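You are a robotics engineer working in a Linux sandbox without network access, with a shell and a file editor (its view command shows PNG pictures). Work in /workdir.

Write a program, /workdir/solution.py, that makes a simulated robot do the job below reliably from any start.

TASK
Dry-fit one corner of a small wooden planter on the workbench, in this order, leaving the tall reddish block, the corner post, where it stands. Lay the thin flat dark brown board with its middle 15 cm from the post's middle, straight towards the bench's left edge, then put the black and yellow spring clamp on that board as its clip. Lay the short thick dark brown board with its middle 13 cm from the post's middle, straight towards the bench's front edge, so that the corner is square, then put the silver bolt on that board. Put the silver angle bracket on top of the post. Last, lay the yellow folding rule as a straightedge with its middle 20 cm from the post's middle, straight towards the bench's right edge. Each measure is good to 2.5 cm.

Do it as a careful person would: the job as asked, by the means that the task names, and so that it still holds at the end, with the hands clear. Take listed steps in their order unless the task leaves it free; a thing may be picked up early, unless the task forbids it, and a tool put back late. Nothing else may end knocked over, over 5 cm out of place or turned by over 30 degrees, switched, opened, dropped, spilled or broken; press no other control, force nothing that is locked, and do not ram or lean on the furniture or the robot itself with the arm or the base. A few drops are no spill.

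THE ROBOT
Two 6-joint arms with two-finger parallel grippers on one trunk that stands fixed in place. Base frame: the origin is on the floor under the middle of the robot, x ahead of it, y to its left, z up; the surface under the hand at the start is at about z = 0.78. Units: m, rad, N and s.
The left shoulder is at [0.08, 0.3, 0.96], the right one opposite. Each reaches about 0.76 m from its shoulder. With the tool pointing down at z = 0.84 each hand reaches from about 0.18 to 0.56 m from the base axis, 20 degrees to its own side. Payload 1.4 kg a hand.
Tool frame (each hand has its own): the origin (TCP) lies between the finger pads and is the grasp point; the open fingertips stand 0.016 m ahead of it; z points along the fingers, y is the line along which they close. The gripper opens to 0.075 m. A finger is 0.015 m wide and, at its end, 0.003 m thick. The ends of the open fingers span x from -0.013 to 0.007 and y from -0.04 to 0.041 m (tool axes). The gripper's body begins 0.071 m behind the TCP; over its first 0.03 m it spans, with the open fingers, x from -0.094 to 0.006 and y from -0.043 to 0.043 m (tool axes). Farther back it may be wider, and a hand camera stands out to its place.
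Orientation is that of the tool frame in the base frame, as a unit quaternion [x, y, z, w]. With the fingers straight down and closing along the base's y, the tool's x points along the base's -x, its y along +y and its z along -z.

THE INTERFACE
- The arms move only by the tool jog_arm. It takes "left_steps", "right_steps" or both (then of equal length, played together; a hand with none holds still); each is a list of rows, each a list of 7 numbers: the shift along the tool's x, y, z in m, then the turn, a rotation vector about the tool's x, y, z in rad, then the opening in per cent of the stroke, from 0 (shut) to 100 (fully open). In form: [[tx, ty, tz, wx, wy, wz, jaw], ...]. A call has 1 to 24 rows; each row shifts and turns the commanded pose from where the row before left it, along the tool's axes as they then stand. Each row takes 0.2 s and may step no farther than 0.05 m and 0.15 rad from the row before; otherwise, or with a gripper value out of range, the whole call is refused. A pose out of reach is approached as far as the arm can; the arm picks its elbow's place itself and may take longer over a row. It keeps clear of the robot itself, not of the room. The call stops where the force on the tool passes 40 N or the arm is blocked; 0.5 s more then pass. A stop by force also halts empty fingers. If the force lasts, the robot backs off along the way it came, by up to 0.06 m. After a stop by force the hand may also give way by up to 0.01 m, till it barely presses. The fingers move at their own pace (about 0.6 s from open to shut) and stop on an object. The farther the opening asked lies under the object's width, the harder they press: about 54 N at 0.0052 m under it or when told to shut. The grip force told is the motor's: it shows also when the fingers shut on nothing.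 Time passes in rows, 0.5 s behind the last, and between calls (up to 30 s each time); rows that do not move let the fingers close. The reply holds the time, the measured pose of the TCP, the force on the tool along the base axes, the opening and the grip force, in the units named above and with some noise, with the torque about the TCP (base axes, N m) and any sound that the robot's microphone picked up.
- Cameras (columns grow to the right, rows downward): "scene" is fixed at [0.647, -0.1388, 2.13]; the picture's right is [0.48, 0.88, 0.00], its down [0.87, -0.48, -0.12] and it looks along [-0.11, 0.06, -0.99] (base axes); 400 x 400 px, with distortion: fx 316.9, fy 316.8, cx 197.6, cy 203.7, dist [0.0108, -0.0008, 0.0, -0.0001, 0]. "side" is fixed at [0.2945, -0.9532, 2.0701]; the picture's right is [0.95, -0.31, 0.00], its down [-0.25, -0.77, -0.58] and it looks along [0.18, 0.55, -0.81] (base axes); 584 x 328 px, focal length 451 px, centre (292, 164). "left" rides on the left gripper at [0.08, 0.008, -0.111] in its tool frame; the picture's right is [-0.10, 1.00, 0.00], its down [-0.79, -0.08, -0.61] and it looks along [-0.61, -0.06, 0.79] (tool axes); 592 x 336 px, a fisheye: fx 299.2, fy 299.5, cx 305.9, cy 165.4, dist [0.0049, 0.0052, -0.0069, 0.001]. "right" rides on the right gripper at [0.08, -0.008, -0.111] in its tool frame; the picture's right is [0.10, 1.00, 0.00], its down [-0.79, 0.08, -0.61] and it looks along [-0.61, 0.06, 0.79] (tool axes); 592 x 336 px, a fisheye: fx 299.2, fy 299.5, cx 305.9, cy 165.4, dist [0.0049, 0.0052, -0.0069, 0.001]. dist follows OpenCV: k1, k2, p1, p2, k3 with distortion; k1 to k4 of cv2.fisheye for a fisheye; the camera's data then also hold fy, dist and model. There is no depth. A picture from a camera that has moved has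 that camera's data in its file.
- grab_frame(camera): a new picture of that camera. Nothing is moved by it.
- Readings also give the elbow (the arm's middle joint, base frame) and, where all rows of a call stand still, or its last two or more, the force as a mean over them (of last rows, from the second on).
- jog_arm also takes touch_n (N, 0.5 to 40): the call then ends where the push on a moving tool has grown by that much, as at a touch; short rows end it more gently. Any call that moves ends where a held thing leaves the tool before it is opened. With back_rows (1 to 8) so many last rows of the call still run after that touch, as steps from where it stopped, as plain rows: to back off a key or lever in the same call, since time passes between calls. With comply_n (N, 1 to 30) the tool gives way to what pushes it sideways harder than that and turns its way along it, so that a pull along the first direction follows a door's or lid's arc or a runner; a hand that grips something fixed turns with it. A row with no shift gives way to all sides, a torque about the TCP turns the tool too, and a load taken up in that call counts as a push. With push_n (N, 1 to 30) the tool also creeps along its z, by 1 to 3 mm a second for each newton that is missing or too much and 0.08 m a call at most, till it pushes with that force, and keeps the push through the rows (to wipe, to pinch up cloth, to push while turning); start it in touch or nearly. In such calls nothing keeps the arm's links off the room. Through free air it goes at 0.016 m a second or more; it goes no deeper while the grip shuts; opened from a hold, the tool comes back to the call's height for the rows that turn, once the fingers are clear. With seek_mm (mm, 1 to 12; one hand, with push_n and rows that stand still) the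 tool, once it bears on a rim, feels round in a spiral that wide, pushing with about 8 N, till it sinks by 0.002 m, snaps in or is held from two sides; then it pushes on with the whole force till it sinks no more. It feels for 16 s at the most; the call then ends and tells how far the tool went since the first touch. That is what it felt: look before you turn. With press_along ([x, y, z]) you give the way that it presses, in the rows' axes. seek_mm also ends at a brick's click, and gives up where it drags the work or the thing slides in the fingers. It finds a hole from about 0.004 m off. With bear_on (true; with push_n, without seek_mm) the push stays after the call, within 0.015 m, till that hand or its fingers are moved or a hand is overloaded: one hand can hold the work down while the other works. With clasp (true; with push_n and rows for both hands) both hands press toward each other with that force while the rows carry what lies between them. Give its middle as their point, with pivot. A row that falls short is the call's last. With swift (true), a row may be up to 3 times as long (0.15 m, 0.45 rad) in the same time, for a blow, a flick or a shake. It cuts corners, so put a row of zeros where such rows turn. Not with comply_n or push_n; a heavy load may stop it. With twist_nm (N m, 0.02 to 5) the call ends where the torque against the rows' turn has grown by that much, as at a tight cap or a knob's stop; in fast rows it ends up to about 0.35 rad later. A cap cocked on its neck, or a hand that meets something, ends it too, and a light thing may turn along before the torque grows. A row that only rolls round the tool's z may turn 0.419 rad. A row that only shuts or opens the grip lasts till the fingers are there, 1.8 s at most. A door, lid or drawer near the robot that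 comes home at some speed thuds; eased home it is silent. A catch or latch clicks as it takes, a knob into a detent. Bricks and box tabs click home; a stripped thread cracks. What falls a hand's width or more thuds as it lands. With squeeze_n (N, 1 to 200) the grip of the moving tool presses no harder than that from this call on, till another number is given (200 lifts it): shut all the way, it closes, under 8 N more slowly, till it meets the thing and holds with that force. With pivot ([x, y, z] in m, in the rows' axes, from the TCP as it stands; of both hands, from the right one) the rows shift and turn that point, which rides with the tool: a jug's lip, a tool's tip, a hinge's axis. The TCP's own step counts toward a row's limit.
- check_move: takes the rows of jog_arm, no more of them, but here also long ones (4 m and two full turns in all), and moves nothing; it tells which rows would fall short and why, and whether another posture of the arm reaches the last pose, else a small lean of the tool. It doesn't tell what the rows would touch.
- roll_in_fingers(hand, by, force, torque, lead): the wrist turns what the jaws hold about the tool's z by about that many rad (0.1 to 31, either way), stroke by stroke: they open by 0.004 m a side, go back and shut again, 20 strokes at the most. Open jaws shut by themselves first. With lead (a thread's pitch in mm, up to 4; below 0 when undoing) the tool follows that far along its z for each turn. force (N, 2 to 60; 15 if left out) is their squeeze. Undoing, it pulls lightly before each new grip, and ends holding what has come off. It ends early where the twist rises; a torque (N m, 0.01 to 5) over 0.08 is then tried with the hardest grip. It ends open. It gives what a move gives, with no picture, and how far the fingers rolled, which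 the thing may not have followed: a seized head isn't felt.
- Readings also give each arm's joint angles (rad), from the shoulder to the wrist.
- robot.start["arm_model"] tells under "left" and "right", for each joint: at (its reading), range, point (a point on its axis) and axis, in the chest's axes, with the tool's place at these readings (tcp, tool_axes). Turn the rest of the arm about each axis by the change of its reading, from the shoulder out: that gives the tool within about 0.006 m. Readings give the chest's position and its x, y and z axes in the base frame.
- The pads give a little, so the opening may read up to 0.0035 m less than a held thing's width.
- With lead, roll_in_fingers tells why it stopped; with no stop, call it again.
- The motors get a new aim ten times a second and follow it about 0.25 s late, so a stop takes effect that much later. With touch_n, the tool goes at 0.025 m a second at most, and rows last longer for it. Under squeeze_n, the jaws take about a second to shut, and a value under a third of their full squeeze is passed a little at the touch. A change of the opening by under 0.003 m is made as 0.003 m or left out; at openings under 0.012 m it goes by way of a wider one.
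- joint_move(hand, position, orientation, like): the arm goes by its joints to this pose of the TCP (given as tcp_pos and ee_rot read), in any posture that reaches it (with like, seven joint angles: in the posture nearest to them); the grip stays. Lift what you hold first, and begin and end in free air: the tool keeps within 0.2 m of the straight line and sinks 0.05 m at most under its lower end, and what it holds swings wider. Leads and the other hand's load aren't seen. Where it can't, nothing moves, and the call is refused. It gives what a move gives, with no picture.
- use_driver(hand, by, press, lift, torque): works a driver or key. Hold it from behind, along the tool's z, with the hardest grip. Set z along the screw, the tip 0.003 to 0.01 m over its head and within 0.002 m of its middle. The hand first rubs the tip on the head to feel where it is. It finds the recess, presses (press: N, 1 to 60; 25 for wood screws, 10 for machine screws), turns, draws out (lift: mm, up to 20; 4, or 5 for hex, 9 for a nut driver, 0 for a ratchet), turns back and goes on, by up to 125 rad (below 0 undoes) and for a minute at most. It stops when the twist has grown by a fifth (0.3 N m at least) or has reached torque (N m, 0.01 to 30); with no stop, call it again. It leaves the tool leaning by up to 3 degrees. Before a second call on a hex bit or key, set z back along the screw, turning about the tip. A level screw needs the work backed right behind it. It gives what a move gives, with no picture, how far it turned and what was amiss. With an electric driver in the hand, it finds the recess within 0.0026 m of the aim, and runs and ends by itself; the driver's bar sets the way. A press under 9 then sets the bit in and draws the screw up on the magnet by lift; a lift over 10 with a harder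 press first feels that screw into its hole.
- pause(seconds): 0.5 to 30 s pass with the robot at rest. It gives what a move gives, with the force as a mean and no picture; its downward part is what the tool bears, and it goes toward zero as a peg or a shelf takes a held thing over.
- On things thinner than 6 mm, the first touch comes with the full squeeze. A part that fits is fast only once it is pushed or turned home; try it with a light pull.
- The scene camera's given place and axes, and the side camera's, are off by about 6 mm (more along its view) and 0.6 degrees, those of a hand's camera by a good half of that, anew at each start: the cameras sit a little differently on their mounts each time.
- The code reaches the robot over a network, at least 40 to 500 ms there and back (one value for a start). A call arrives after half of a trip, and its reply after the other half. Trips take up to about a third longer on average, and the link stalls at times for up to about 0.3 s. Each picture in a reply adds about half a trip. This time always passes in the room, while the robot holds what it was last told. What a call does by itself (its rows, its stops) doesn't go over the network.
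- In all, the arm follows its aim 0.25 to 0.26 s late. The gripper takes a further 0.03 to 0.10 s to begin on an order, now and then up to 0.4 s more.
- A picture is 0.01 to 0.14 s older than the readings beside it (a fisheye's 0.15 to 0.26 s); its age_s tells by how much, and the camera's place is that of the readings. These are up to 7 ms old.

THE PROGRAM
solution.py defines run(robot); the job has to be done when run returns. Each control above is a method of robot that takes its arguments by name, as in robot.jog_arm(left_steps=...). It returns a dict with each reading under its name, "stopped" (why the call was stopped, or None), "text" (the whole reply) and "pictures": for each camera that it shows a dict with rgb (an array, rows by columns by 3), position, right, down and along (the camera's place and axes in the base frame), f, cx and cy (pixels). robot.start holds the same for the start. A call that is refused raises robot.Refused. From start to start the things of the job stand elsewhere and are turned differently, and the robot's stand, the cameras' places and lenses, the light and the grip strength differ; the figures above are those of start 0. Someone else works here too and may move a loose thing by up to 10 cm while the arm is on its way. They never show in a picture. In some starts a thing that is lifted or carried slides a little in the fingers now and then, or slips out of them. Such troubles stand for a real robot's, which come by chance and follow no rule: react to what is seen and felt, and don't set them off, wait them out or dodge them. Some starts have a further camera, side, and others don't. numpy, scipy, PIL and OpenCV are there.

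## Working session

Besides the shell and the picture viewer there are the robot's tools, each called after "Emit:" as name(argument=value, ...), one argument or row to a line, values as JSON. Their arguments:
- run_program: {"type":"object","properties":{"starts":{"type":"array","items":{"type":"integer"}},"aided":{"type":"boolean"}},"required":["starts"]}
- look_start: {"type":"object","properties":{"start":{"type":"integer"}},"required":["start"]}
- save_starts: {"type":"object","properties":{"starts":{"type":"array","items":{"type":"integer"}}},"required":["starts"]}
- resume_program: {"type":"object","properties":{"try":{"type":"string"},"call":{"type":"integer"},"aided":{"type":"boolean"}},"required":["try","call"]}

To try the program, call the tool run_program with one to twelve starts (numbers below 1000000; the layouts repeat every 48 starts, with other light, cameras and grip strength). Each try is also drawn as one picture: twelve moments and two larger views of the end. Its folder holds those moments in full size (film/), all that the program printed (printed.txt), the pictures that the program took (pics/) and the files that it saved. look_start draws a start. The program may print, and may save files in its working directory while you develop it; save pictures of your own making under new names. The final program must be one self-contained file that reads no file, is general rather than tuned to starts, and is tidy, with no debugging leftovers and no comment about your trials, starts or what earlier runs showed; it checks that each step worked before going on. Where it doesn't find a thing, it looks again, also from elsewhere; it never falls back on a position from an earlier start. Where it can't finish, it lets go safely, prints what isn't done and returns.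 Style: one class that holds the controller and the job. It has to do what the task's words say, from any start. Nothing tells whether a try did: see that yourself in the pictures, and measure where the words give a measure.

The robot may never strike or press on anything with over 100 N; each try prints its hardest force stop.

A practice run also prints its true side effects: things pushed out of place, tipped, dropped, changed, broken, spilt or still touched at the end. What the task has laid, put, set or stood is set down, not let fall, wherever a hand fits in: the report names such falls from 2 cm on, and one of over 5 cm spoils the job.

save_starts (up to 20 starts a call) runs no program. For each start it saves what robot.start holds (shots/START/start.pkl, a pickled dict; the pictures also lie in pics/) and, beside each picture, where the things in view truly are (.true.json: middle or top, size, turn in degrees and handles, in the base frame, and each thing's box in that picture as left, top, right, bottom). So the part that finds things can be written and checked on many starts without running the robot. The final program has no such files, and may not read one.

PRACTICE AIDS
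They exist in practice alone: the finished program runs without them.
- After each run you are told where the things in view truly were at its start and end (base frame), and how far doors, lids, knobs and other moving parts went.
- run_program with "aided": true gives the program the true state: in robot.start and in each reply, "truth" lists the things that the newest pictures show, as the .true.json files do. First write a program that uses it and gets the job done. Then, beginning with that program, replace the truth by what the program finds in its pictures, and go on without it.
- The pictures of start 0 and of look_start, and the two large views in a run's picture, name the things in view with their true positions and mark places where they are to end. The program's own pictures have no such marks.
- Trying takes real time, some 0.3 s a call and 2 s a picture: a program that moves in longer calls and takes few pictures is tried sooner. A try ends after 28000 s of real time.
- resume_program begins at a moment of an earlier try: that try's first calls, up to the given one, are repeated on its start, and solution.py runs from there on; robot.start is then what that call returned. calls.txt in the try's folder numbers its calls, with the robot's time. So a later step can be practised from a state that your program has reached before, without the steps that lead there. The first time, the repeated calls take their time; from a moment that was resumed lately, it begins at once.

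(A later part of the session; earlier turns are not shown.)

```bash
cd /workdir; ls src dev; wc -l src/*
```

```text
dev:
b0.py
b1.py
b2.py
b3.py
b4.py
b5.py
b6.py
b7.py
b8.py
b9.py
build.sh
cam.py
col1.py
collect.py
dbg.py
e1.py
ed.py
explore1.py
explore2.py
explore3.py
fing.py
fit1.py
fp.py
fp2.py
h1.py
h2.py
jl.py
kin.py
kin0.py
lag.py
logger.py
m1.py
m2.py
montage.py
or1.py
ov1.py
ov2.py
ov3.py
ov4.py
p1.py
p10.py
p11.py
p2.py
p3.py
p4.py
p5.py
p6.py
p7.py
p8.py
p9.py
park.py
r1.py
r3.txt
r7.txt
reg.py
reg_7.pkl
replay.py
rp.py
s1.py
s2.py
s3.py
s4.py
sc.py
slides.py
t2.py
t3.py
truth.py
v1.py
v10.py
v11.py
v12.py
v2.py
v3.py
v4.py
v5.py
v6.py
v7.py
v8.py
v9.py

src:
1_head.py
2_shapes.py
3_arm.py
4_cam.py
5_find.py
6_path.py
7_plan.py
8_job.py
  136 src/1_head.py
  248 src/2_shapes.py
  168 src/3_arm.py
  241 src/4_cam.py
  209 src/5_find.py
  110 src/6_path.py
  194 src/7_plan.py
  327 src/8_job.py
 1633 total
```

```bash
cd /workdir; cat src/5_find.py; cat dev/ed.py; cat dev/build.sh
```

```text
    # ------------------------------------------------------------------ finding things

    def add_colours(self, view):
        """Give a view its planes of colour classes and tones, judged against the bench's wood.
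        Wood pales in bright light, so silver is judged against wood of the same brightness."""
        rgb = blur(view.rgb, 0.8 if view.fisheye else 0.45)
        tones, spots = np.log(rgb + 8), self.cells[::8, ::8].reshape(-1, 3)
        pixels = self.project(view, spots[self.on_bench(spots, 0.02)])
        shown = sample(view.seen, pixels) > 0.9
        wood = np.median(sample(tones, pixels)[shown] if shown.sum() > 50 else tones[view.seen > 0], 0)
        red, green, blue = np.moveaxis(tones - wood, -1, 0)
        warm, cold = red - green, blue - (red + green) / 2
        levels, greys = sample(np.dstack([green, cold - warm]), pixels)[shown].T
        alike = {level: greys[(np.abs(levels - level) < 0.1) & (greys > -0.15)] for level in np.arange(0.15, 1.5, 0.1)}
        paling = [(0, 0)] + [(level, max(np.median(values), 0)) for level, values in alike.items() if len(values) > 25]
        grey = cold - warm - np.interp(green, *np.transpose(paling))
        view.planes = np.dstack([
            ramp(warm - 0.1 * green, 0.16, 0.28) * ramp(green, -0.2, -0.6) * ramp(cold + 0.1 * green, -0.55, -0.4),
            ramp(warm, 0.08, 0.22) * ramp(cold, -0.05, -0.2),
            ramp(-cold - 1.5 * np.maximum(warm, 0), 0.12, 0.4),
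            ramp(green, -0.3, -0.8) * ramp(cold - warm, -0.05, 0.2),
            np.clip(grey / 0.35, -0.2, 2) * ramp(green, -1.6, -1.0)]).astype(np.float32)
        view.tones, view.reach = tones, None

    @staticmethod
    def layers(view, reach):
        """A view's colour classes, the run of its edges and its wealth of detail, for a given reach in pixels."""
        if reach != view.reach:
            down, right = np.gradient(blur(view.tones, reach / 4) * max(reach / 2, 1), axis=(0, 1))
            xx, yy, xy = (blur((a * b).mean(2), reach / 2.5) for a, b in ((right, right), (down, down), (right, down)))
            run = np.dstack([xx - yy, 2 * xy]) / (xx + yy + 0.02 ** 2)[..., None]
            down, right = np.gradient(view.tones[..., 1])
            xx, yy, xy = (blur(a * b, max(reach / 2, 1.6)) for a, b in ((right, right), (down, down), (right, down)))
            details = np.log(xx + yy - np.hypot(xx - yy, 2 * xy) + 0.012 ** 2) / 2
            view.reach, view.layers = reach, (blur(view.planes, reach / 2.2), run, details)
        return view.layers

    def visible_part(self, view, thing, pose):
        """Where in a view no other thing stands before a thing at this pose, or shows its own outline."""
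        mask, eye = view.seen.copy(), view.pose[:3, 3]
        for other in self.things.values():
            if other is not thing and other.pose is not None:
                top, rise = other.pose[2, 3] + other.shape.size[2], other.pose[2, 3] - pose[2, 3]
                nearer = np.linalg.norm((other.pose[:3, 3] - eye)[:2]) < np.linalg.norm((pose[:3, 3] - eye)[:2])
                before = top > pose[2, 3] + 0.005 and (nearer or rise > 0.005)
                for part, _ in other.shape.parts * bool(before or view.fisheye):
                    self.blot(mask, view, carry(other.pose, part), 2 * view.fisheye, before)
        return mask

    def outline_match(self, view, mask, shape, poses, width):
        """For many poses, how well a shape's outline shows in a view, and the share of it in sight."""
        edges, eyes = shape.edges, carry(inverse(poses), [view.pose[:3, 3]])[:, 0]
        facing = [eyes @ normals.T > (edges.points * normals).sum(1) for normals in (edges.first, edges.second)]
        lines = ((eyes - shape.size * [0, 0, 0.5]) @ SIGHT_LINES.T).argmax(1)
        which, spot = np.nonzero((facing[0] != facing[1]) & shape.edges_shown[lines])
        rays = edges.points[spot] - eyes[which]
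        across = np.cross(edges.steps[spot], rays)
        lengths = np.linalg.norm(across, axis=1) / (rays * rays).sum(1)
        across = unit(across) * np.sign((across * (edges.first + edges.second)[spot]).sum(1, keepdims=True))
        pixel = np.linalg.norm(eyes[0]) / view.focal[0]
        reach = max(round(width / pixel), 1.3)
        planes, run, details = self.layers(view, reach)
        rays, across = (np.einsum("nij,nj->ni", poses[which, :3, :3], way) for way in (rays, across))
        inner, outer = (self.project(view, view.pose[:3, 3] + rays + way * pixel * across) for way in (-reach, reach))
        step = (sample(planes, inner) - sample(planes, outer))[np.arange(len(spot)), edges.colours[spot]]
        x, y = unit(outer - inner).T
        along = (sample(run, (inner + outer) / 2) * np.c_[x * x - y * y, 2 * x * y]).sum(1)
        weights = lengths * sample(mask, inner) * sample(mask, outer)
        total, in_sight, matched = (np.bincount(which, value, len(poses)) for value in
                                    (lengths, weights, weights * (0.55 * np.clip(step, -1, 1) + 0.45 * along)))
        match = matched / (in_sight + 0.1 * total)
        if len(shape.marks) and view.fisheye:
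            pixels = self.project(view, carry(poses, shape.marks.reshape(-1, 3))).reshape(len(poses), -1, 7, 2)
            detail, shown = sample(details, pixels), sample(mask, pixels).min(-1) * shape.marks_shown[lines]
            marked = np.tanh(1.3 * (detail[..., 0] - np.sort(detail[..., 1:])[..., -2]))
            match += 0.65 * (marked * np.abs(marked) * shown).sum(1) / (shown.sum(1) + 2.5)
        return match, in_sight / total

    def floor_under(self, thing, points):
        """The height of what a thing rests on at some places."""
        base = self.things.get(STEPS.get(thing.name))
        if base is None or base.pose is None:
            return np.full(points.shape[:-1], BENCH_Z)
        local = (points - base.pose[:3, 3]) @ base.pose[:3, :2]
        return BENCH_Z + base.shape.size[2] * (np.abs(local) < base.shape.size[:2] / 2 + 0.004).all(-1)

    def fit(self, thing, shape, guess, views, span, any_turn=False, firmness=0.0):
        """Move a thing from a guess, by up to `span`, till its outline fits some views best.
        With firmness, it takes better proof to turn it away from the guess."""
        skin, radius = carry(guess, shape.skin), np.hypot(*shape.size[:2]) / 2
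        views = [view for view in views if sample(view.seen, self.project(view, skin)).any()] or views[:1]
        masks = [self.visible_part(view, thing, guess) for view in views]

        def rate(places, width):
            match, sight = np.swapaxes([self.outline_match(view, mask, shape, flat_pose(*places.T), width)
                                        for view, mask in zip(views, masks)], 0, 1)
            gain = ((match - 0.15) * sight).sum(0) - firmness * (places[:, 3] - yaw_of(guess)) ** 2
            return gain, (match * sight).sum(0) / (sight.sum(0) + 1e-6), sight.max(0)

        def best_of(groups, width):
            gains = np.array([rate(places, width)[0] for places in groups])
            return groups[np.arange(len(groups)), gains.argmax(1)], gains.max(1)

        step = 0.005 if span > 0.01 else 0.003
        shifts = np.arange(-round(span / step), round(span / step) + 1) * step
        turns = np.arange(0, shape.period, min(1.3 * step / radius, 0.2)) if any_turn else shifts / radius
        best = np.outer(turns, [0, 0, 0, 1]) + [*guess[:3, 3], yaw_of(guess)]
        best, gains = best_of(best[:, None] + block(shifts, shifts, (0,), (0,)), 0.8 * step)
        gains[(gains < np.roll(gains, 1)) | (gains < np.roll(gains, -1))] -= 0.05
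        best = best[np.argsort(-gains)[:5 if any_turn else 2]]
        while step > 0.0006:
            step /= 2
            near = np.arange(-2, 3) * step
            best, gains = best_of(best[:, None] + block(near, near, (0,), near / radius), max(step, 0.002))
            best = best[np.argsort(-gains)[:(len(best) + 1) // 2]]
        gain, score, sight = rate(best[:1], 0.002)
        return Record(shape=shape, pose=flat_pose(*best[0]), score=score[0], sight=sight[0], gain=gain[0])

    def likely_places(self, thing, views, floor, allowed, count):
        """Where the views show a thing's colour, in a patch of its size that no other thing explains."""
        shape = thing.shapes[0]
        spots = self.cells[::2, ::2] + [0, 0, floor - BENCH_Z + shape.skin[:, 2].mean()]
        shown, weight = 0, 0.2
        for view in views:
            free = view.seen.copy()
            for other in self.bodies(thing.name):
                if other.name in self.things and other.pose[2, 3] + other.shape.size[2] > floor + 0.003:
                    self.blot(free, view, carry(other.pose, other.shape.skin), 1)
            pixels = self.project(view, spots)
            shown += sample(view.planes[..., shape.parts[-1][1]].clip(0, 1) * free, pixels)
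            weight += sample(view.seen, pixels)
        shown, cell = shown / weight, 2 * MAP_CELL
        shown -= cv2.morphologyEx(shown, cv2.MORPH_OPEN, np.ones((1, int(1.7 * shape.size[0] / cell) | 1)))
        sigma = np.sqrt(shape.size[0] * shape.size[1]) / 4 / cell
        strength = (blur(shown, sigma) - 0.7 * blur(shown, 2.5 * sigma)) * allowed(spots)
        for _ in range(count):
            peak = np.unravel_index(strength.argmax(), strength.shape)
            if strength[peak] > 0.01:
                strength *= np.linalg.norm(spots - spots[peak], axis=2) > max(0.3 * shape.size[0], 0.03)
                yield flat_pose(*spots[peak][:2], floor, 0)

    def search(self, thing, views):
        """The best fit of a thing anywhere on the bench or on the thing that it belongs on."""
        base, guesses = self.things.get(STEPS.get(thing.name)), [] if thing.pose is None else [thing.pose]
        for some in (views[:count] for count in {1, len(views)}):
            places = list(self.likely_places(thing, some, BENCH_Z, self.in_work_area, 4 + 2 * len(thing.misses)))
            if base and base.pose is not None and thing.touched:
                places += self.likely_places(thing, some, base.pose[2, 3] + base.shape.size[2],
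                                             lambda spots: self.floor_under(thing, spots) > BENCH_Z, 1)
            guesses += [place for place in places if all(gap_between(place, guess) > 0.012 for guess in guesses)]
        return self.best_fit(thing, guesses, views)

    def best_fit(self, thing, guesses, views):
        """The best fit of a thing near some places, however it is turned, or None."""
        fits = [self.fit(thing, shape, guess, views, 0.024, True)
                for guess in guesses for shape in thing.shapes[:None if thing.upset else 1]]
        others = [other for other in self.bodies(thing.name) if other.name in self.things]
        fits = [found for found in fits if found.sight > 0.25 and not self.overlaps(found, others)
                and abs(self.floor_under(thing, found.pose[:3, 3]) - found.pose[2, 3]) < 0.005]
        if not fits:
            return None
        best = max(fits, key=lambda found: found.score + 0.05 * (found.shape is thing.shape)
                   - 0.15 * self.overlaps(found, self.clutter) - 0.05 * self.times_missed(thing, found.pose))
        for _ in range(2):
            best = max(best, self.fit(thing, best.shape, best.pose, views, 0.024), key=lambda found: found.gain)
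        return best

    @staticmethod
    def times_missed(thing, pose):
        """How often a thing was looked for at a place in vain."""
        return sum(gap_between(pose, miss) < 0.025 for miss in thing.misses)

    def in_work_area(self, points):
        return self.on_bench(points, -0.005) & (points[..., 0] < self.bench[0][0] + 0.49) & (points[..., 1] < 0.5)

    def find_bench(self, view):
        """The bench top's corners, from its edges in the overhead view."""
        tones = blur(np.log(view.rgb + 8), 0.7)
        middles = block(np.arange(0.54, 0.79, 0.004), np.arange(-0.1, 0.25, 0.004), (BENCH_Z,))
        score = 0
        for corner, along, outward in (((-1, -1), (0, 1), (-1, 0)), ((-1, -1), (1, 0), (0, -1))):
            line = (np.multiply(corner, 0.5) + np.outer(np.linspace(0, 1, 60), along)) * BENCH_SIZE
            lines = (np.c_[line + way * np.array(outward), np.zeros(60)] for way in (-0.005, 0.005))
            inner, outer = (sample(tones, self.project(view, middles[:, None] + points)) for points in lines)
            score = score + np.tanh((inner - outer) @ [1, 0, -1] / 0.2).mean(1)
        middle = middles[score.argmax(), :2] + 0.01
        self.bench = middle - BENCH_SIZE / 2, middle + BENCH_SIZE / 2

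    def overlaps(self, found, others):
        """Whether a fit takes up room that other things hold."""
        core = carry(found.pose, (found.shape.skin + found.shape.boxes.mean((0, 1))) / 2)
        return self.clearance(core[None], others)[0] < 0.001

    def find_clutter(self, view):
        """Boxes round whatever else stands on the bench."""
        marked = view.planes[..., [WALNUT, CHERRY, BLACK]].max(2) * view.seen
        for thing in self.things.values():
            if thing.pose is not None:
                self.blot(marked, view, carry(thing.pose, thing.shape.skin), 2)
        marked = (sample(marked, self.project(view, self.cells)) > 0.4) & self.on_bench(self.cells, 0.03)
        marked = cv2.morphologyEx(np.uint8(marked), cv2.MORPH_CLOSE, np.ones((7, 7)))
        self.clutter = []
        for outline in cv2.findContours(marked, cv2.RETR_EXTERNAL, cv2.CHAIN_APPROX_SIMPLE)[0]:
            middle, size, angle = cv2.minAreaRect(outline[:, 0, ::-1].astype(np.float32) * MAP_CELL)
            if max(size) > 0.05:
                half = np.divide(size, 2) + 0.004
                self.clutter.append(self.crate(flat_pose(*(middle + MAP_ORIGIN), BENCH_Z, np.radians(angle)),
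                                               (*-half, 0), (*half, 0.1 if min(size) > 0.03 else 0.01)))

import glob
def files(): return sorted(glob.glob('/workdir/src/[0-9]_*.py'))
def sub(a, b):
    hits=[f for f in files() for _ in range(open(f).read().count(a))]
    assert len(hits)==1, (a, hits)
    s=open(hits[0]).read(); open(hits[0],'w').write(s.replace(a,b))
def between(a, b, new):
    f,=[f for f in files() if a in open(f).read()]
    s=open(f).read(); i=s.index(a); j=s.index(b,i+1) if b else len(s); open(f,'w').write(s[:i]+new+s[j:])
#!/bin/bash
cd /workdir; cat src/[0-9]_*.py > solution.py
[ "$1" = dbg ] && cat dev/dbg.py >> solution.py
python -m py_compile solution.py && wc -l solution.py
```

```bash
cd /workdir; cat src/1_head.py src/8_job.py
```

```text
"""Dry-fit one corner of a planter with a two-armed robot.

The overhead camera gives a map of the bench. Every picture of a hand camera is
laid over that map, which tells where the hand truly is and calibrates the arm.
The things are found by fitting their outlines to the pictures, and every move
is planned against their shapes. After each step the bench is measured again.
"""
from contextlib import suppress
from functools import cache
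from itertools import combinations, product
from types import SimpleNamespace as Record

import cv2
import numpy as np
from scipy.sparse.csgraph import dijkstra
from scipy.spatial import ConvexHull
from scipy.spatial.transform import Rotation

SIDES = ("left", "right")
JOINTS = [0, 1, 3, 4, 5, 6]
BENCH_Z, BENCH_SIZE = 0.78, np.array([0.69, 1.19])
STROKE, PUSH_TILTS = 0.075, np.radians([41, 47])
FINGERS_DOWN = np.diag([-1.0, 1.0, -1.0])

# How far each joint trails its aim through weight and through friction, and how far its turn moves the hand.
SAG = np.array([0.0, -0.003, -0.0025, -0.0025, 0.0, 0.0])
SLACK = np.array([0.0045, 0.014, 0.0085, 0.0065, 0.0055, 0.005])
LEVERS = np.array([0.55, 0.55, 0.35, 0.25, 0.2, 0.12])

# Sections of a finger from its tip back: tool z, rearmost tool x, thickness.
FINGER = np.array([[0.016, -0.009, 0.003], [0.0, -0.020, 0.005], [-0.012, -0.027, 0.007],
                   [-0.025, -0.035, 0.0105], [-0.04, -0.055, 0.0165], [-0.054, -0.094, 0.023],
                   [-0.068, -0.094, 0.0235]])
FINGER_FRONT, CAMERA_POINTS = 0.006, 8

# The map of the bench: its first cell, the size of a cell and the number of cells.
MAP_ORIGIN, MAP_CELL, MAP_SHAPE = np.array([0.2, -0.66]), 0.002, (400, 680)

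# The calibration vector: the overhead camera's error (x, y, turn, scale), then for each
# arm its joints' offsets, its camera's seat and the play of its joints in this posture.
OFFSET = {"left": slice(4, 10), "right": slice(22, 28)}
SEAT = {"left": slice(10, 16), "right": slice(28, 34)}
PLAY = {"left": slice(16, 22), "right": slice(34, 40)}
ARM_SPREAD = [0.022, 0.012, 0.014, 0.055, 0.03, 0.04] + [0.0035] * 3 + [0.006] * 3 + [0.007] * 6
SPREAD = np.array([0.014, 0.014, 0.004, 0.007] + ARM_SPREAD * 2)

# Colour classes, and the planes of a picture's feature stack that hold them.
WALNUT, CHERRY, YELLOW, BLACK, SILVER = range(5)


def frame(position, rotation=np.eye(3)):
    position, rotation = np.asarray(position, float), np.asarray(rotation, float)
    pose = np.zeros(np.broadcast_shapes(position.shape[:-1], rotation.shape[:-2]) + (4, 4))
    pose[..., :3, :3], pose[..., :3, 3], pose[..., 3, 3] = rotation, position, 1.0
    return pose


def turn(axis, angle):
    angle = np.asarray(angle, float)
    vectors = angle.reshape(-1, 1) * np.asarray(axis, float)
    return Rotation.from_rotvec(vectors).as_matrix().reshape(angle.shape + (3, 3))


def flat_pose(x, y, z, yaw):
    x, y, z, yaw = np.broadcast_arrays(x, y, z, yaw)
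    return frame(np.stack([x, y, z], -1), turn([0, 0, 1], yaw))


def tool_axes(yaw, tilt=0.0, lean=0.0):
    """Fingers down, leant along the way they close, tilted ahead, then turned."""
    return turn([0, 0, 1], yaw) @ turn([0, -1, 0], tilt) @ turn([1, 0, 0], lean) @ FINGERS_DOWN


def yaw_of(pose):
    return np.arctan2(pose[..., 1, 0], pose[..., 0, 0])


def inverse(pose):
    rotation = np.swapaxes(pose[..., :3, :3], -1, -2)
    return frame(-(rotation @ pose[..., :3, 3:])[..., 0], rotation)


def carry(pose, points):
    """Points (n, 3) in the frames of one or many poses."""
    return np.asarray(points) @ np.swapaxes(pose[..., :3, :3], -1, -2) + pose[..., None, :3, 3]


def shifted(pose, shift):
    return frame(pose[..., :3, 3] + shift, pose[..., :3, :3])


def nudged(pose, change):
    return frame(pose[:3, 3] + change[:3], Rotation.from_rotvec(change[3:]).as_matrix() @ pose[:3, :3])


def change_between(first, second):
    rotation = Rotation.from_matrix(second[:3, :3] @ first[:3, :3].T)
    return np.r_[second[:3, 3] - first[:3, 3], rotation.as_rotvec()]


def gap_between(first, second):
    return np.linalg.norm(first[..., :3, 3] - second[..., :3, 3], axis=-1)


def unit(vectors):
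    return vectors / (np.linalg.norm(vectors, axis=-1, keepdims=True) + 1e-12)


def ramp(value, zero, one):
    return np.clip((value - zero) / (one - zero), 0.0, 1.0)


def blur(image, sigma, sigma_along=None):
    return cv2.GaussianBlur(image, (0, 0), sigma_along or sigma, sigmaY=sigma)


def sample(image, pixels):
    """An image's values at any array of pixel places, zero outside it."""
    flat = np.asarray(pixels, np.float32).reshape(-1, 2)
    rows = np.pad(flat, ((0, 512 - len(flat) % 512), (0, 0))).reshape(-1, 512, 2)
    values = cv2.remap(image, rows, None, cv2.INTER_LINEAR).reshape((-1,) + image.shape[2:])
    return values[:len(flat)].reshape(pixels.shape[:-1] + image.shape[2:])


def block(*ranges):
    return np.stack(np.meshgrid(*ranges, indexing="ij"), -1).reshape(-1, len(ranges)).astype(float)


def rod(start, end, half_width, half_height, sides=8):
    """Corners of a level prism between two points."""
    across = unit(np.cross(np.subtract(end, start), [0, 0, 1.0]))
    angles = (np.arange(sides) + (0.5 if sides % 4 == 0 else 0.0)) * 2 * np.pi / sides
    ring = np.outer(np.cos(angles), across) * half_width + np.outer(np.sin(angles), [0, 0, half_height])
    return np.vstack([ring + start, ring + end])


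    # ------------------------------------------------------------------ looking around

    @staticmethod
    def adopt(thing, found, sure):
        """Believe a fit, and count it as checked from a score on. Without a fair fit the thing is lost."""
        if found and found.score > 0.2:
            thing.pose, thing.shape, thing.checked = found.pose, found.shape, found.score > sure
        else:
            thing.pose, thing.checked = None, False

    @staticmethod
    def lose(thing):
        thing.misses.append(thing.pose)
        thing.pose, thing.checked, thing.upset = None, False, thing.touched or thing.looks > 2

    def track(self, thing, view):
        """Find a thing in an overhead view. A known pose stands unless the view has changed and shows a better one."""
        known = thing.pose is not None and (thing.checked or thing.name in SEATS)
        if known:
            change = view.tones - self.scene.tones
            change = sample(change, self.project(view, carry(thing.pose, thing.shape.skin))) - np.median(change, (0, 1))
            (score,), (sight,) = self.outline_match(view, self.visible_part(view, thing, thing.pose),
                                                    thing.shape, thing.pose[None], 0.002)
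            if np.abs(change).mean() < 0.03 or sight < 0.2:
                return
        found = self.search(thing, [view])
        if not known or max(found.score - 0.15 if found else 0, 0.12) > score:
            self.adopt(thing, found, np.inf if thing.name in SEATS else 0.5)

    def survey(self):
        """Fold the arms aside and read the things, the clutter and the map from above."""
        for arm in self.arms.values():
            self.attempt(self.park, arm)
        first, second = (self.robot.grab_frame(camera="scene")["pictures"]["scene"] for _ in range(2))
        view = self.make_view(first, self.overhead)
        view.rgb = (view.rgb + second["rgb"]) / 2
        for arm in self.arms.values():
            self.hide_arm(view, arm)
        if self.bench is None:
            self.find_bench(view)
        self.add_colours(view)
        for thing in self.things.values():
            self.track(thing, view)
        self.find_clutter(view)
        grey, shown = self.bench_texture(view, np.s_[:, :])
        self.scene, self.map = view, Record(grey=grey, shown=shown)

    def sweep(self, scatter, close_views=()):
        """Look over the bench with both hands, for the calibration and for all things in doubt."""
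        views = []
        for arm, lookout in product(self.arms.values(), LOOKOUTS):
            x, y, z, yaw, tilt = lookout + scatter * self.random.normal(0, [0.02, 0.04, 0.0, 0.4, 0.1])
            posture, reach = self.solve(arm, frame([x, y * arm.sign, z], tool_axes(yaw * arm.sign, tilt)))
            free = reach > 0.003 and self.room_around(arm, posture[None], self.bodies())[0] > 0.03
            if free and self.attempt(self.visit, arm, posture):
                views.append(self.look(arm))
        views = [self.scene, *close_views] + [view for view in views if view.registered]
        for thing in self.things.values():
            if not thing.checked:
                self.adopt(thing, self.search(thing, views), np.inf if thing.touched else 0.85 * PROOF[thing.name])
            elif thing.name == "post":
                self.adopt(thing, self.fit(thing, thing.shape, thing.pose, views, 0.009), 0.33)

    def anchor_map(self):
        """Correct the overhead camera's pose by what the arms have found, so that the map lies in the base frame."""
        error = self.calibration[:4].copy()
        self.overhead = self.as_mapped(self.overhead, -error)
        self.bench = tuple(corner - error[:2] for corner in self.bench)
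        for body in self.bodies():
            body.pose = self.as_mapped(body.pose, -error)
        self.doubt -= self.doubt[:, :4] @ np.linalg.solve(self.doubt[:4, :4], self.doubt[:4])
        self.calibration[:4] = self.doubt[:4] = self.doubt[:, :4] = 0

    def inspect(self, thing):
        """Make sure of a thing's pose with a hand's camera, from several sides if need be, or else look for it."""
        target, views, tried = thing.pose[:3, 3] + [0, 0, thing.shape.size[2] / 2], [], []
        blinds = [body for body in self.bodies(thing.name) if body.name != STEPS[thing.name]]
        for arm in sorted(self.arms.values(), key=lambda arm: np.linalg.norm(self.tool_pose(arm)[:3, 3] - target)):
            for posture, eye in zip(*self.viewpoints(arm, target, blinds)):
                if len(views) > 2 or len(tried) > 5 or any(np.linalg.norm(eye - other) < 0.08 for other in tried):
                    continue
                tried.append(eye)
                if self.attempt(self.visit, arm, posture):
                    views.append(self.look(arm))
                    found = self.best_fit(thing, [thing.pose], views)
                    share = 1.2 - 0.13 * len(views) - 0.04 * min(self.times_missed(thing, thing.pose), 2)
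                    tipped = found and found.shape is not thing.shapes[0]
                    if found and found.score > PROOF[thing.name] * (share + 0.15 * tipped):
                        thing.looks = 0
                        self.adopt(thing, found, 0.0)
                        return
        print(f"The {thing.name} isn't where it seemed to be.")
        self.lose(thing)
        self.survey()
        self.sweep(1.0, views)

    # ------------------------------------------------------------------ handling

    def approach(self, arm, goal, way_in):
        """Take a hand to a pose in free air before a goal, and look from there."""
        self.visit(arm, self.solve(arm, shifted(goal, way_in))[0])
        return self.look(arm)

    def enter(self, arm, goal, way_in):
        """Go gently from free air to a goal. Returns how far short of it the tool is held up."""
        arm.way_out = shifted(goal, way_in)
        self.settle(arm, arm.way_out)
        return self.settle(arm, goal, 0.006)

    def withdraw(self, arm):
        """Go back to free air, if the hand is at a goal."""
        goal, arm.way_out = arm.way_out, None
        if goal is not None and self.glide(arm, goal, 0.01) > 0.007:
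            self.glide(arm, goal, 0.01)

    def holds(self, arm):
        width = self.grip_width(arm)
        return width > 0.0007 and abs(width + 0.001 - arm.grip.width) < 0.002 + 0.18 * arm.grip.width

    def pick(self, plan):
        """Look at a thing from just before it, grip it, check the grip by its width, and lift it."""
        arm, thing, grasps = plan.arm, plan.thing, plan.thing.shape.grasps
        grasp, arm.opening = grasps.poses[plan.grasp], grasps.openings[plan.grasp]
        arm.grip = Record(choice=plan.grasp, width=grasps.widths[plan.grasp], opening=arm.opening)
        view = self.approach(arm, thing.pose @ grasp, plan.entry)
        found = self.fit(thing, thing.shape, thing.pose, [view], 0.009, firmness=8.0)
        if found.sight > 0.25:
            if found.score < PROOF[thing.name] * (0.62 if thing.checked else 0.85):
                self.lose(thing)
                raise Setback(f"the {thing.name} isn't before the fingers")
            self.reconcile(arm, view, thing, found)
        goal, upset = thing.pose @ grasp, thing.upset
        thing.touched, thing.upset, thing.checked = True, True, False
        if self.enter(arm, goal, plan.entry) < 0.008:
            miss = (inverse(goal) @ self.tool_pose(arm))[:3, 3] * [1, 0, 1]
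            self.set_fingers(arm, 0.0)
            if self.holds(arm):
                arm.held, arm.grip.load = thing, inverse(grasps.holds[plan.grasp] @ frame(miss))
                thing.upset, thing.misses = upset, []
                self.withdraw(arm)
                return
            if self.grip_width(arm) < 0.001:
                self.lose(thing)
        grasps.costs += 3 * (np.abs(grasps.poses - grasp).max((1, 2)) < 0.25)
        raise Setback(f"the fingers didn't get hold of the {thing.name}")

    def way_down(self, plan, goal):
        """The steepest way onto a goal that the arm has room for, and a high one onto the post."""
        on_post = plan.goal[2, 3] > BENCH_Z + 0.1
        shares, heights = block((0, 0.5, 1), (0.05, 0.04, 0.03) if on_post else (0.035, 0.028)).T
        ways = np.c_[np.outer(shares, plan.exit[:2]), heights]
        costs = 4 * shares - 150 * heights + self.pose_cost(
            plan.arm, shifted(goal, ways), np.full(len(ways), plan.arm.grip.opening), self.surroundings(plan.arm.held))
        return ways[costs.argmin()] if np.isfinite(costs.min()) else plan.exit

    def put(self, plan, leeway=0.03):
        """Set a load down. It may have slid in the fingers, so it may land early by some leeway."""
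        arm, thing = plan.arm, plan.arm.held
        goal = shifted(plan.goal @ inverse(arm.grip.load), [0, 0, -0.002])
        way_in = self.way_down(plan, goal) + [0, 0, 0.002]
        self.approach(arm, goal, way_in)
        if not self.holds(arm):
            raise Setback(f"the {thing.name} has slipped out of the fingers")
        if self.enter(arm, goal, way_in) > leeway:
            raise Setback(f"something is in the way of the {thing.name}")
        arm.way_out = shifted(goal, plan.exit + [0, 0, 0.002])
        self.release(arm)

    def release(self, arm):
        """Stop bearing on what is held, open the fingers and draw back."""
        self.glide(arm, self.tool_pose(arm))
        pose, thing, arm.held = self.tool_pose(arm) @ arm.grip.load, arm.held, None
        thing.pose = flat_pose(*pose[:2, 3], self.floor_under(thing, pose[:3, 3]), yaw_of(pose))
        self.set_fingers(arm, arm.grip.opening)
        self.withdraw(arm)

    def push(self, thing):
        """Push a plank that lies square before its target out to it with both fingertips. False if it can't be."""
        lane = self.lane(thing, self.bodies(thing.name))
        (back, aside), askew = self.misplacement(thing)
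        index = round(-back / 0.01)
        if not 0 < index < len(lane.poses) or np.isinf(lane.pushing[index]) or abs(aside) > 0.011 or askew > 0.2:
            return False
        arm, rise = lane.arm, np.array([0, 0, 0.05])
        start, end = shifted(lane.tools[[index + 2, 0]], [0, aside, 0])
        arm.opening, thing.checked, thing.touched = STROKE, False, True
        self.approach(arm, start, rise)
        if self.enter(arm, start, rise) > 0.008:
            raise Setback(f"the fingers don't get behind the {thing.name}")
        for share in np.linspace(1, 0, index // 3 + 2)[1:]:
            goal = shifted(end, share * (start - end)[:3, 3])
            arm.way_out = shifted(goal, rise - [0.03, 0, 0])
            if (self.glide if share else self.settle)(arm, goal, 0.008) > 0.012:
                raise Setback(f"the {thing.name} doesn't slide")
        self.glide(arm, shifted(end, [-0.012, 0, 0.004]))
        self.withdraw(arm)
        thing.pose = self.target(thing.name)
        return True

    # ------------------------------------------------------------------ setbacks

    def attempt(self, move, *arguments):
        """Make a move and tell whether it worked. If it didn't, leave the hands empty and in free air."""
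        try:
            move(*arguments)
            return True
        except Setback as setback:
            print(f"Setback: {setback}")
        for unload in (self.set_aside, self.set_aside, self.lower, self.lower):
            with suppress(Setback):
                self.recover(unload)
                break
        return False

    def recover(self, unload):
        """Note what has slipped, open empty fingers, back out, and unload what is still held."""
        self.reply = self.robot.pause(seconds=1.0)
        for arm in self.arms.values():
            if arm.held and not self.holds(arm):
                arm.held.pose, arm.held.upset, arm.held.fallen, arm.held = None, True, True, None
                if arm.way_out is None:
                    arm.way_out = shifted(self.tool_pose(arm), [-0.01, 0, 0.03])
            if not arm.held and not arm.opening:
                self.set_fingers(arm, arm.grip.opening)
            self.withdraw(arm)
            if arm.held:
                unload(arm)

    def set_aside(self, arm):
        """Put what a hand holds on a free spot."""
        thing, grasps = arm.held, arm.held.shape.grasps
        costs = np.where(np.arange(len(grasps.costs)) == arm.grip.choice, 0, np.inf)
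        plan = self.best_setting(arm, grasps, costs, self.free_spots(thing), self.surroundings(thing))
        if plan is None:
            raise Setback(f"there is no place for the {thing.name}")
        self.put(plan, np.inf)

    def lower(self, arm):
        """Lower what a hand holds till it rests on something, and let go."""
        tool = self.tool_pose(arm)
        height = carry(tool @ arm.grip.load, arm.held.shape.skin)[:, 2].min() - BENCH_Z
        with suppress(Setback):
            for share in np.linspace(0, 1, int(abs(height) / 0.015) + 2)[1:]:
                if self.glide(arm, shifted(tool, [0, 0, -share * height]), 0.006) > 0.008:
                    break
        arm.way_out = tool
        self.release(arm)

    # ------------------------------------------------------------------ the job

    def misplacement(self, thing):
        """A plank's offset from its target, and by how much it is turned from it."""
        target = self.target(thing.name)
        return (thing.pose - target)[:2, 3], abs((yaw_of(thing.pose) - yaw_of(target) + np.pi / 2) % np.pi - np.pi / 2)

    def in_place(self, thing):
        """Whether a thing's step holds. What was passed or has been tried often isn't corrected for a trifle."""
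        base = self.things[STEPS[thing.name] if thing.name in SEATS else "post"]
        if thing.pose is None or base.pose is None or thing.fallen:
            return False
        if thing.name in SEATS:
            seat = carry(inverse(base.pose) @ thing.pose, [(*SEATS[thing.name], 0)])[0]
            return thing.checked and seat[2] > 0.01 and (np.abs(seat[:2]) < base.shape.size[:2] / 2 - 0.008).all()
        offset, askew = self.misplacement(thing)
        slack = 1.5 if thing.name in self.done or thing.moves > 3 else 1.0
        return np.linalg.norm(offset) < 0.014 * slack and askew < 0.14 * slack

    def next_step(self):
        return next((name for name in STEPS if name not in self.done), None)

    def settle_doubts(self):
        """Look for what is lost and look closely at what is unsure, a few times at the most."""
        for thing in self.things.values():
            while (thing.pose is None or thing.name in SEATS and not thing.checked) and thing.looks < 8:
                thing.looks += 1
                if thing.pose is None:
                    thing.upset = thing.touched or thing.looks > 2
                    self.sweep(1.0)
                else:
                    self.inspect(thing)

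    def work_on(self, thing):
        """Make the next move for a thing's step. What has fallen is taken up again, wherever it lies."""
        fallen, thing.fallen = thing.fallen, False
        if not fallen and thing.name not in SEATS and self.push(thing):
            return
        plan = self.plan_step(thing)
        if plan is None:
            thing.checked = False
            raise Setback(f"no way was found to move the {thing.name}")
        self.pick(plan)
        self.put(plan)
        if plan.thing.name in SEATS:
            self.inspect(plan.thing)

    def prepare(self):
        """Fold the arms, map the bench and calibrate the arms against the map."""
        paths = {}
        for side, arm in self.arms.items():
            self.find_seat(arm, self.robot.start["pictures"][side])
            raised = self.solve(arm, shifted(self.tool_pose(arm), [-0.03, 0, 0.07]))[0]
            paths[side] = [self.posture(arm), raised, self.rest_posture(arm)]
        self.attempt(self.follow, paths)
        self.survey()
        self.sweep(0.0)
        self.anchor_map()

    def run(self):
        """Measure the bench, work on the first step that doesn't hold, and so on till all of them do."""
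        self.prepare()
        while True:
            self.survey()
            self.settle_doubts()
            self.done = {name for name in STEPS if self.in_place(self.things[name])}
            thing = self.things.get(self.next_step())
            if thing is None or thing.pose is None or self.things["post"].pose is None or thing.moves > 11:
                break
            thing.moves += 1
            self.attempt(self.work_on, thing)
        for arm in self.arms.values():
            self.attempt(self.park, arm)
        left = [name for name in STEPS if name not in self.done]
        print("Not done: " + ", ".join(left) + "." if left else "All steps are done and measured.")


def run(robot):
    PlanterCorner(robot).run()
```

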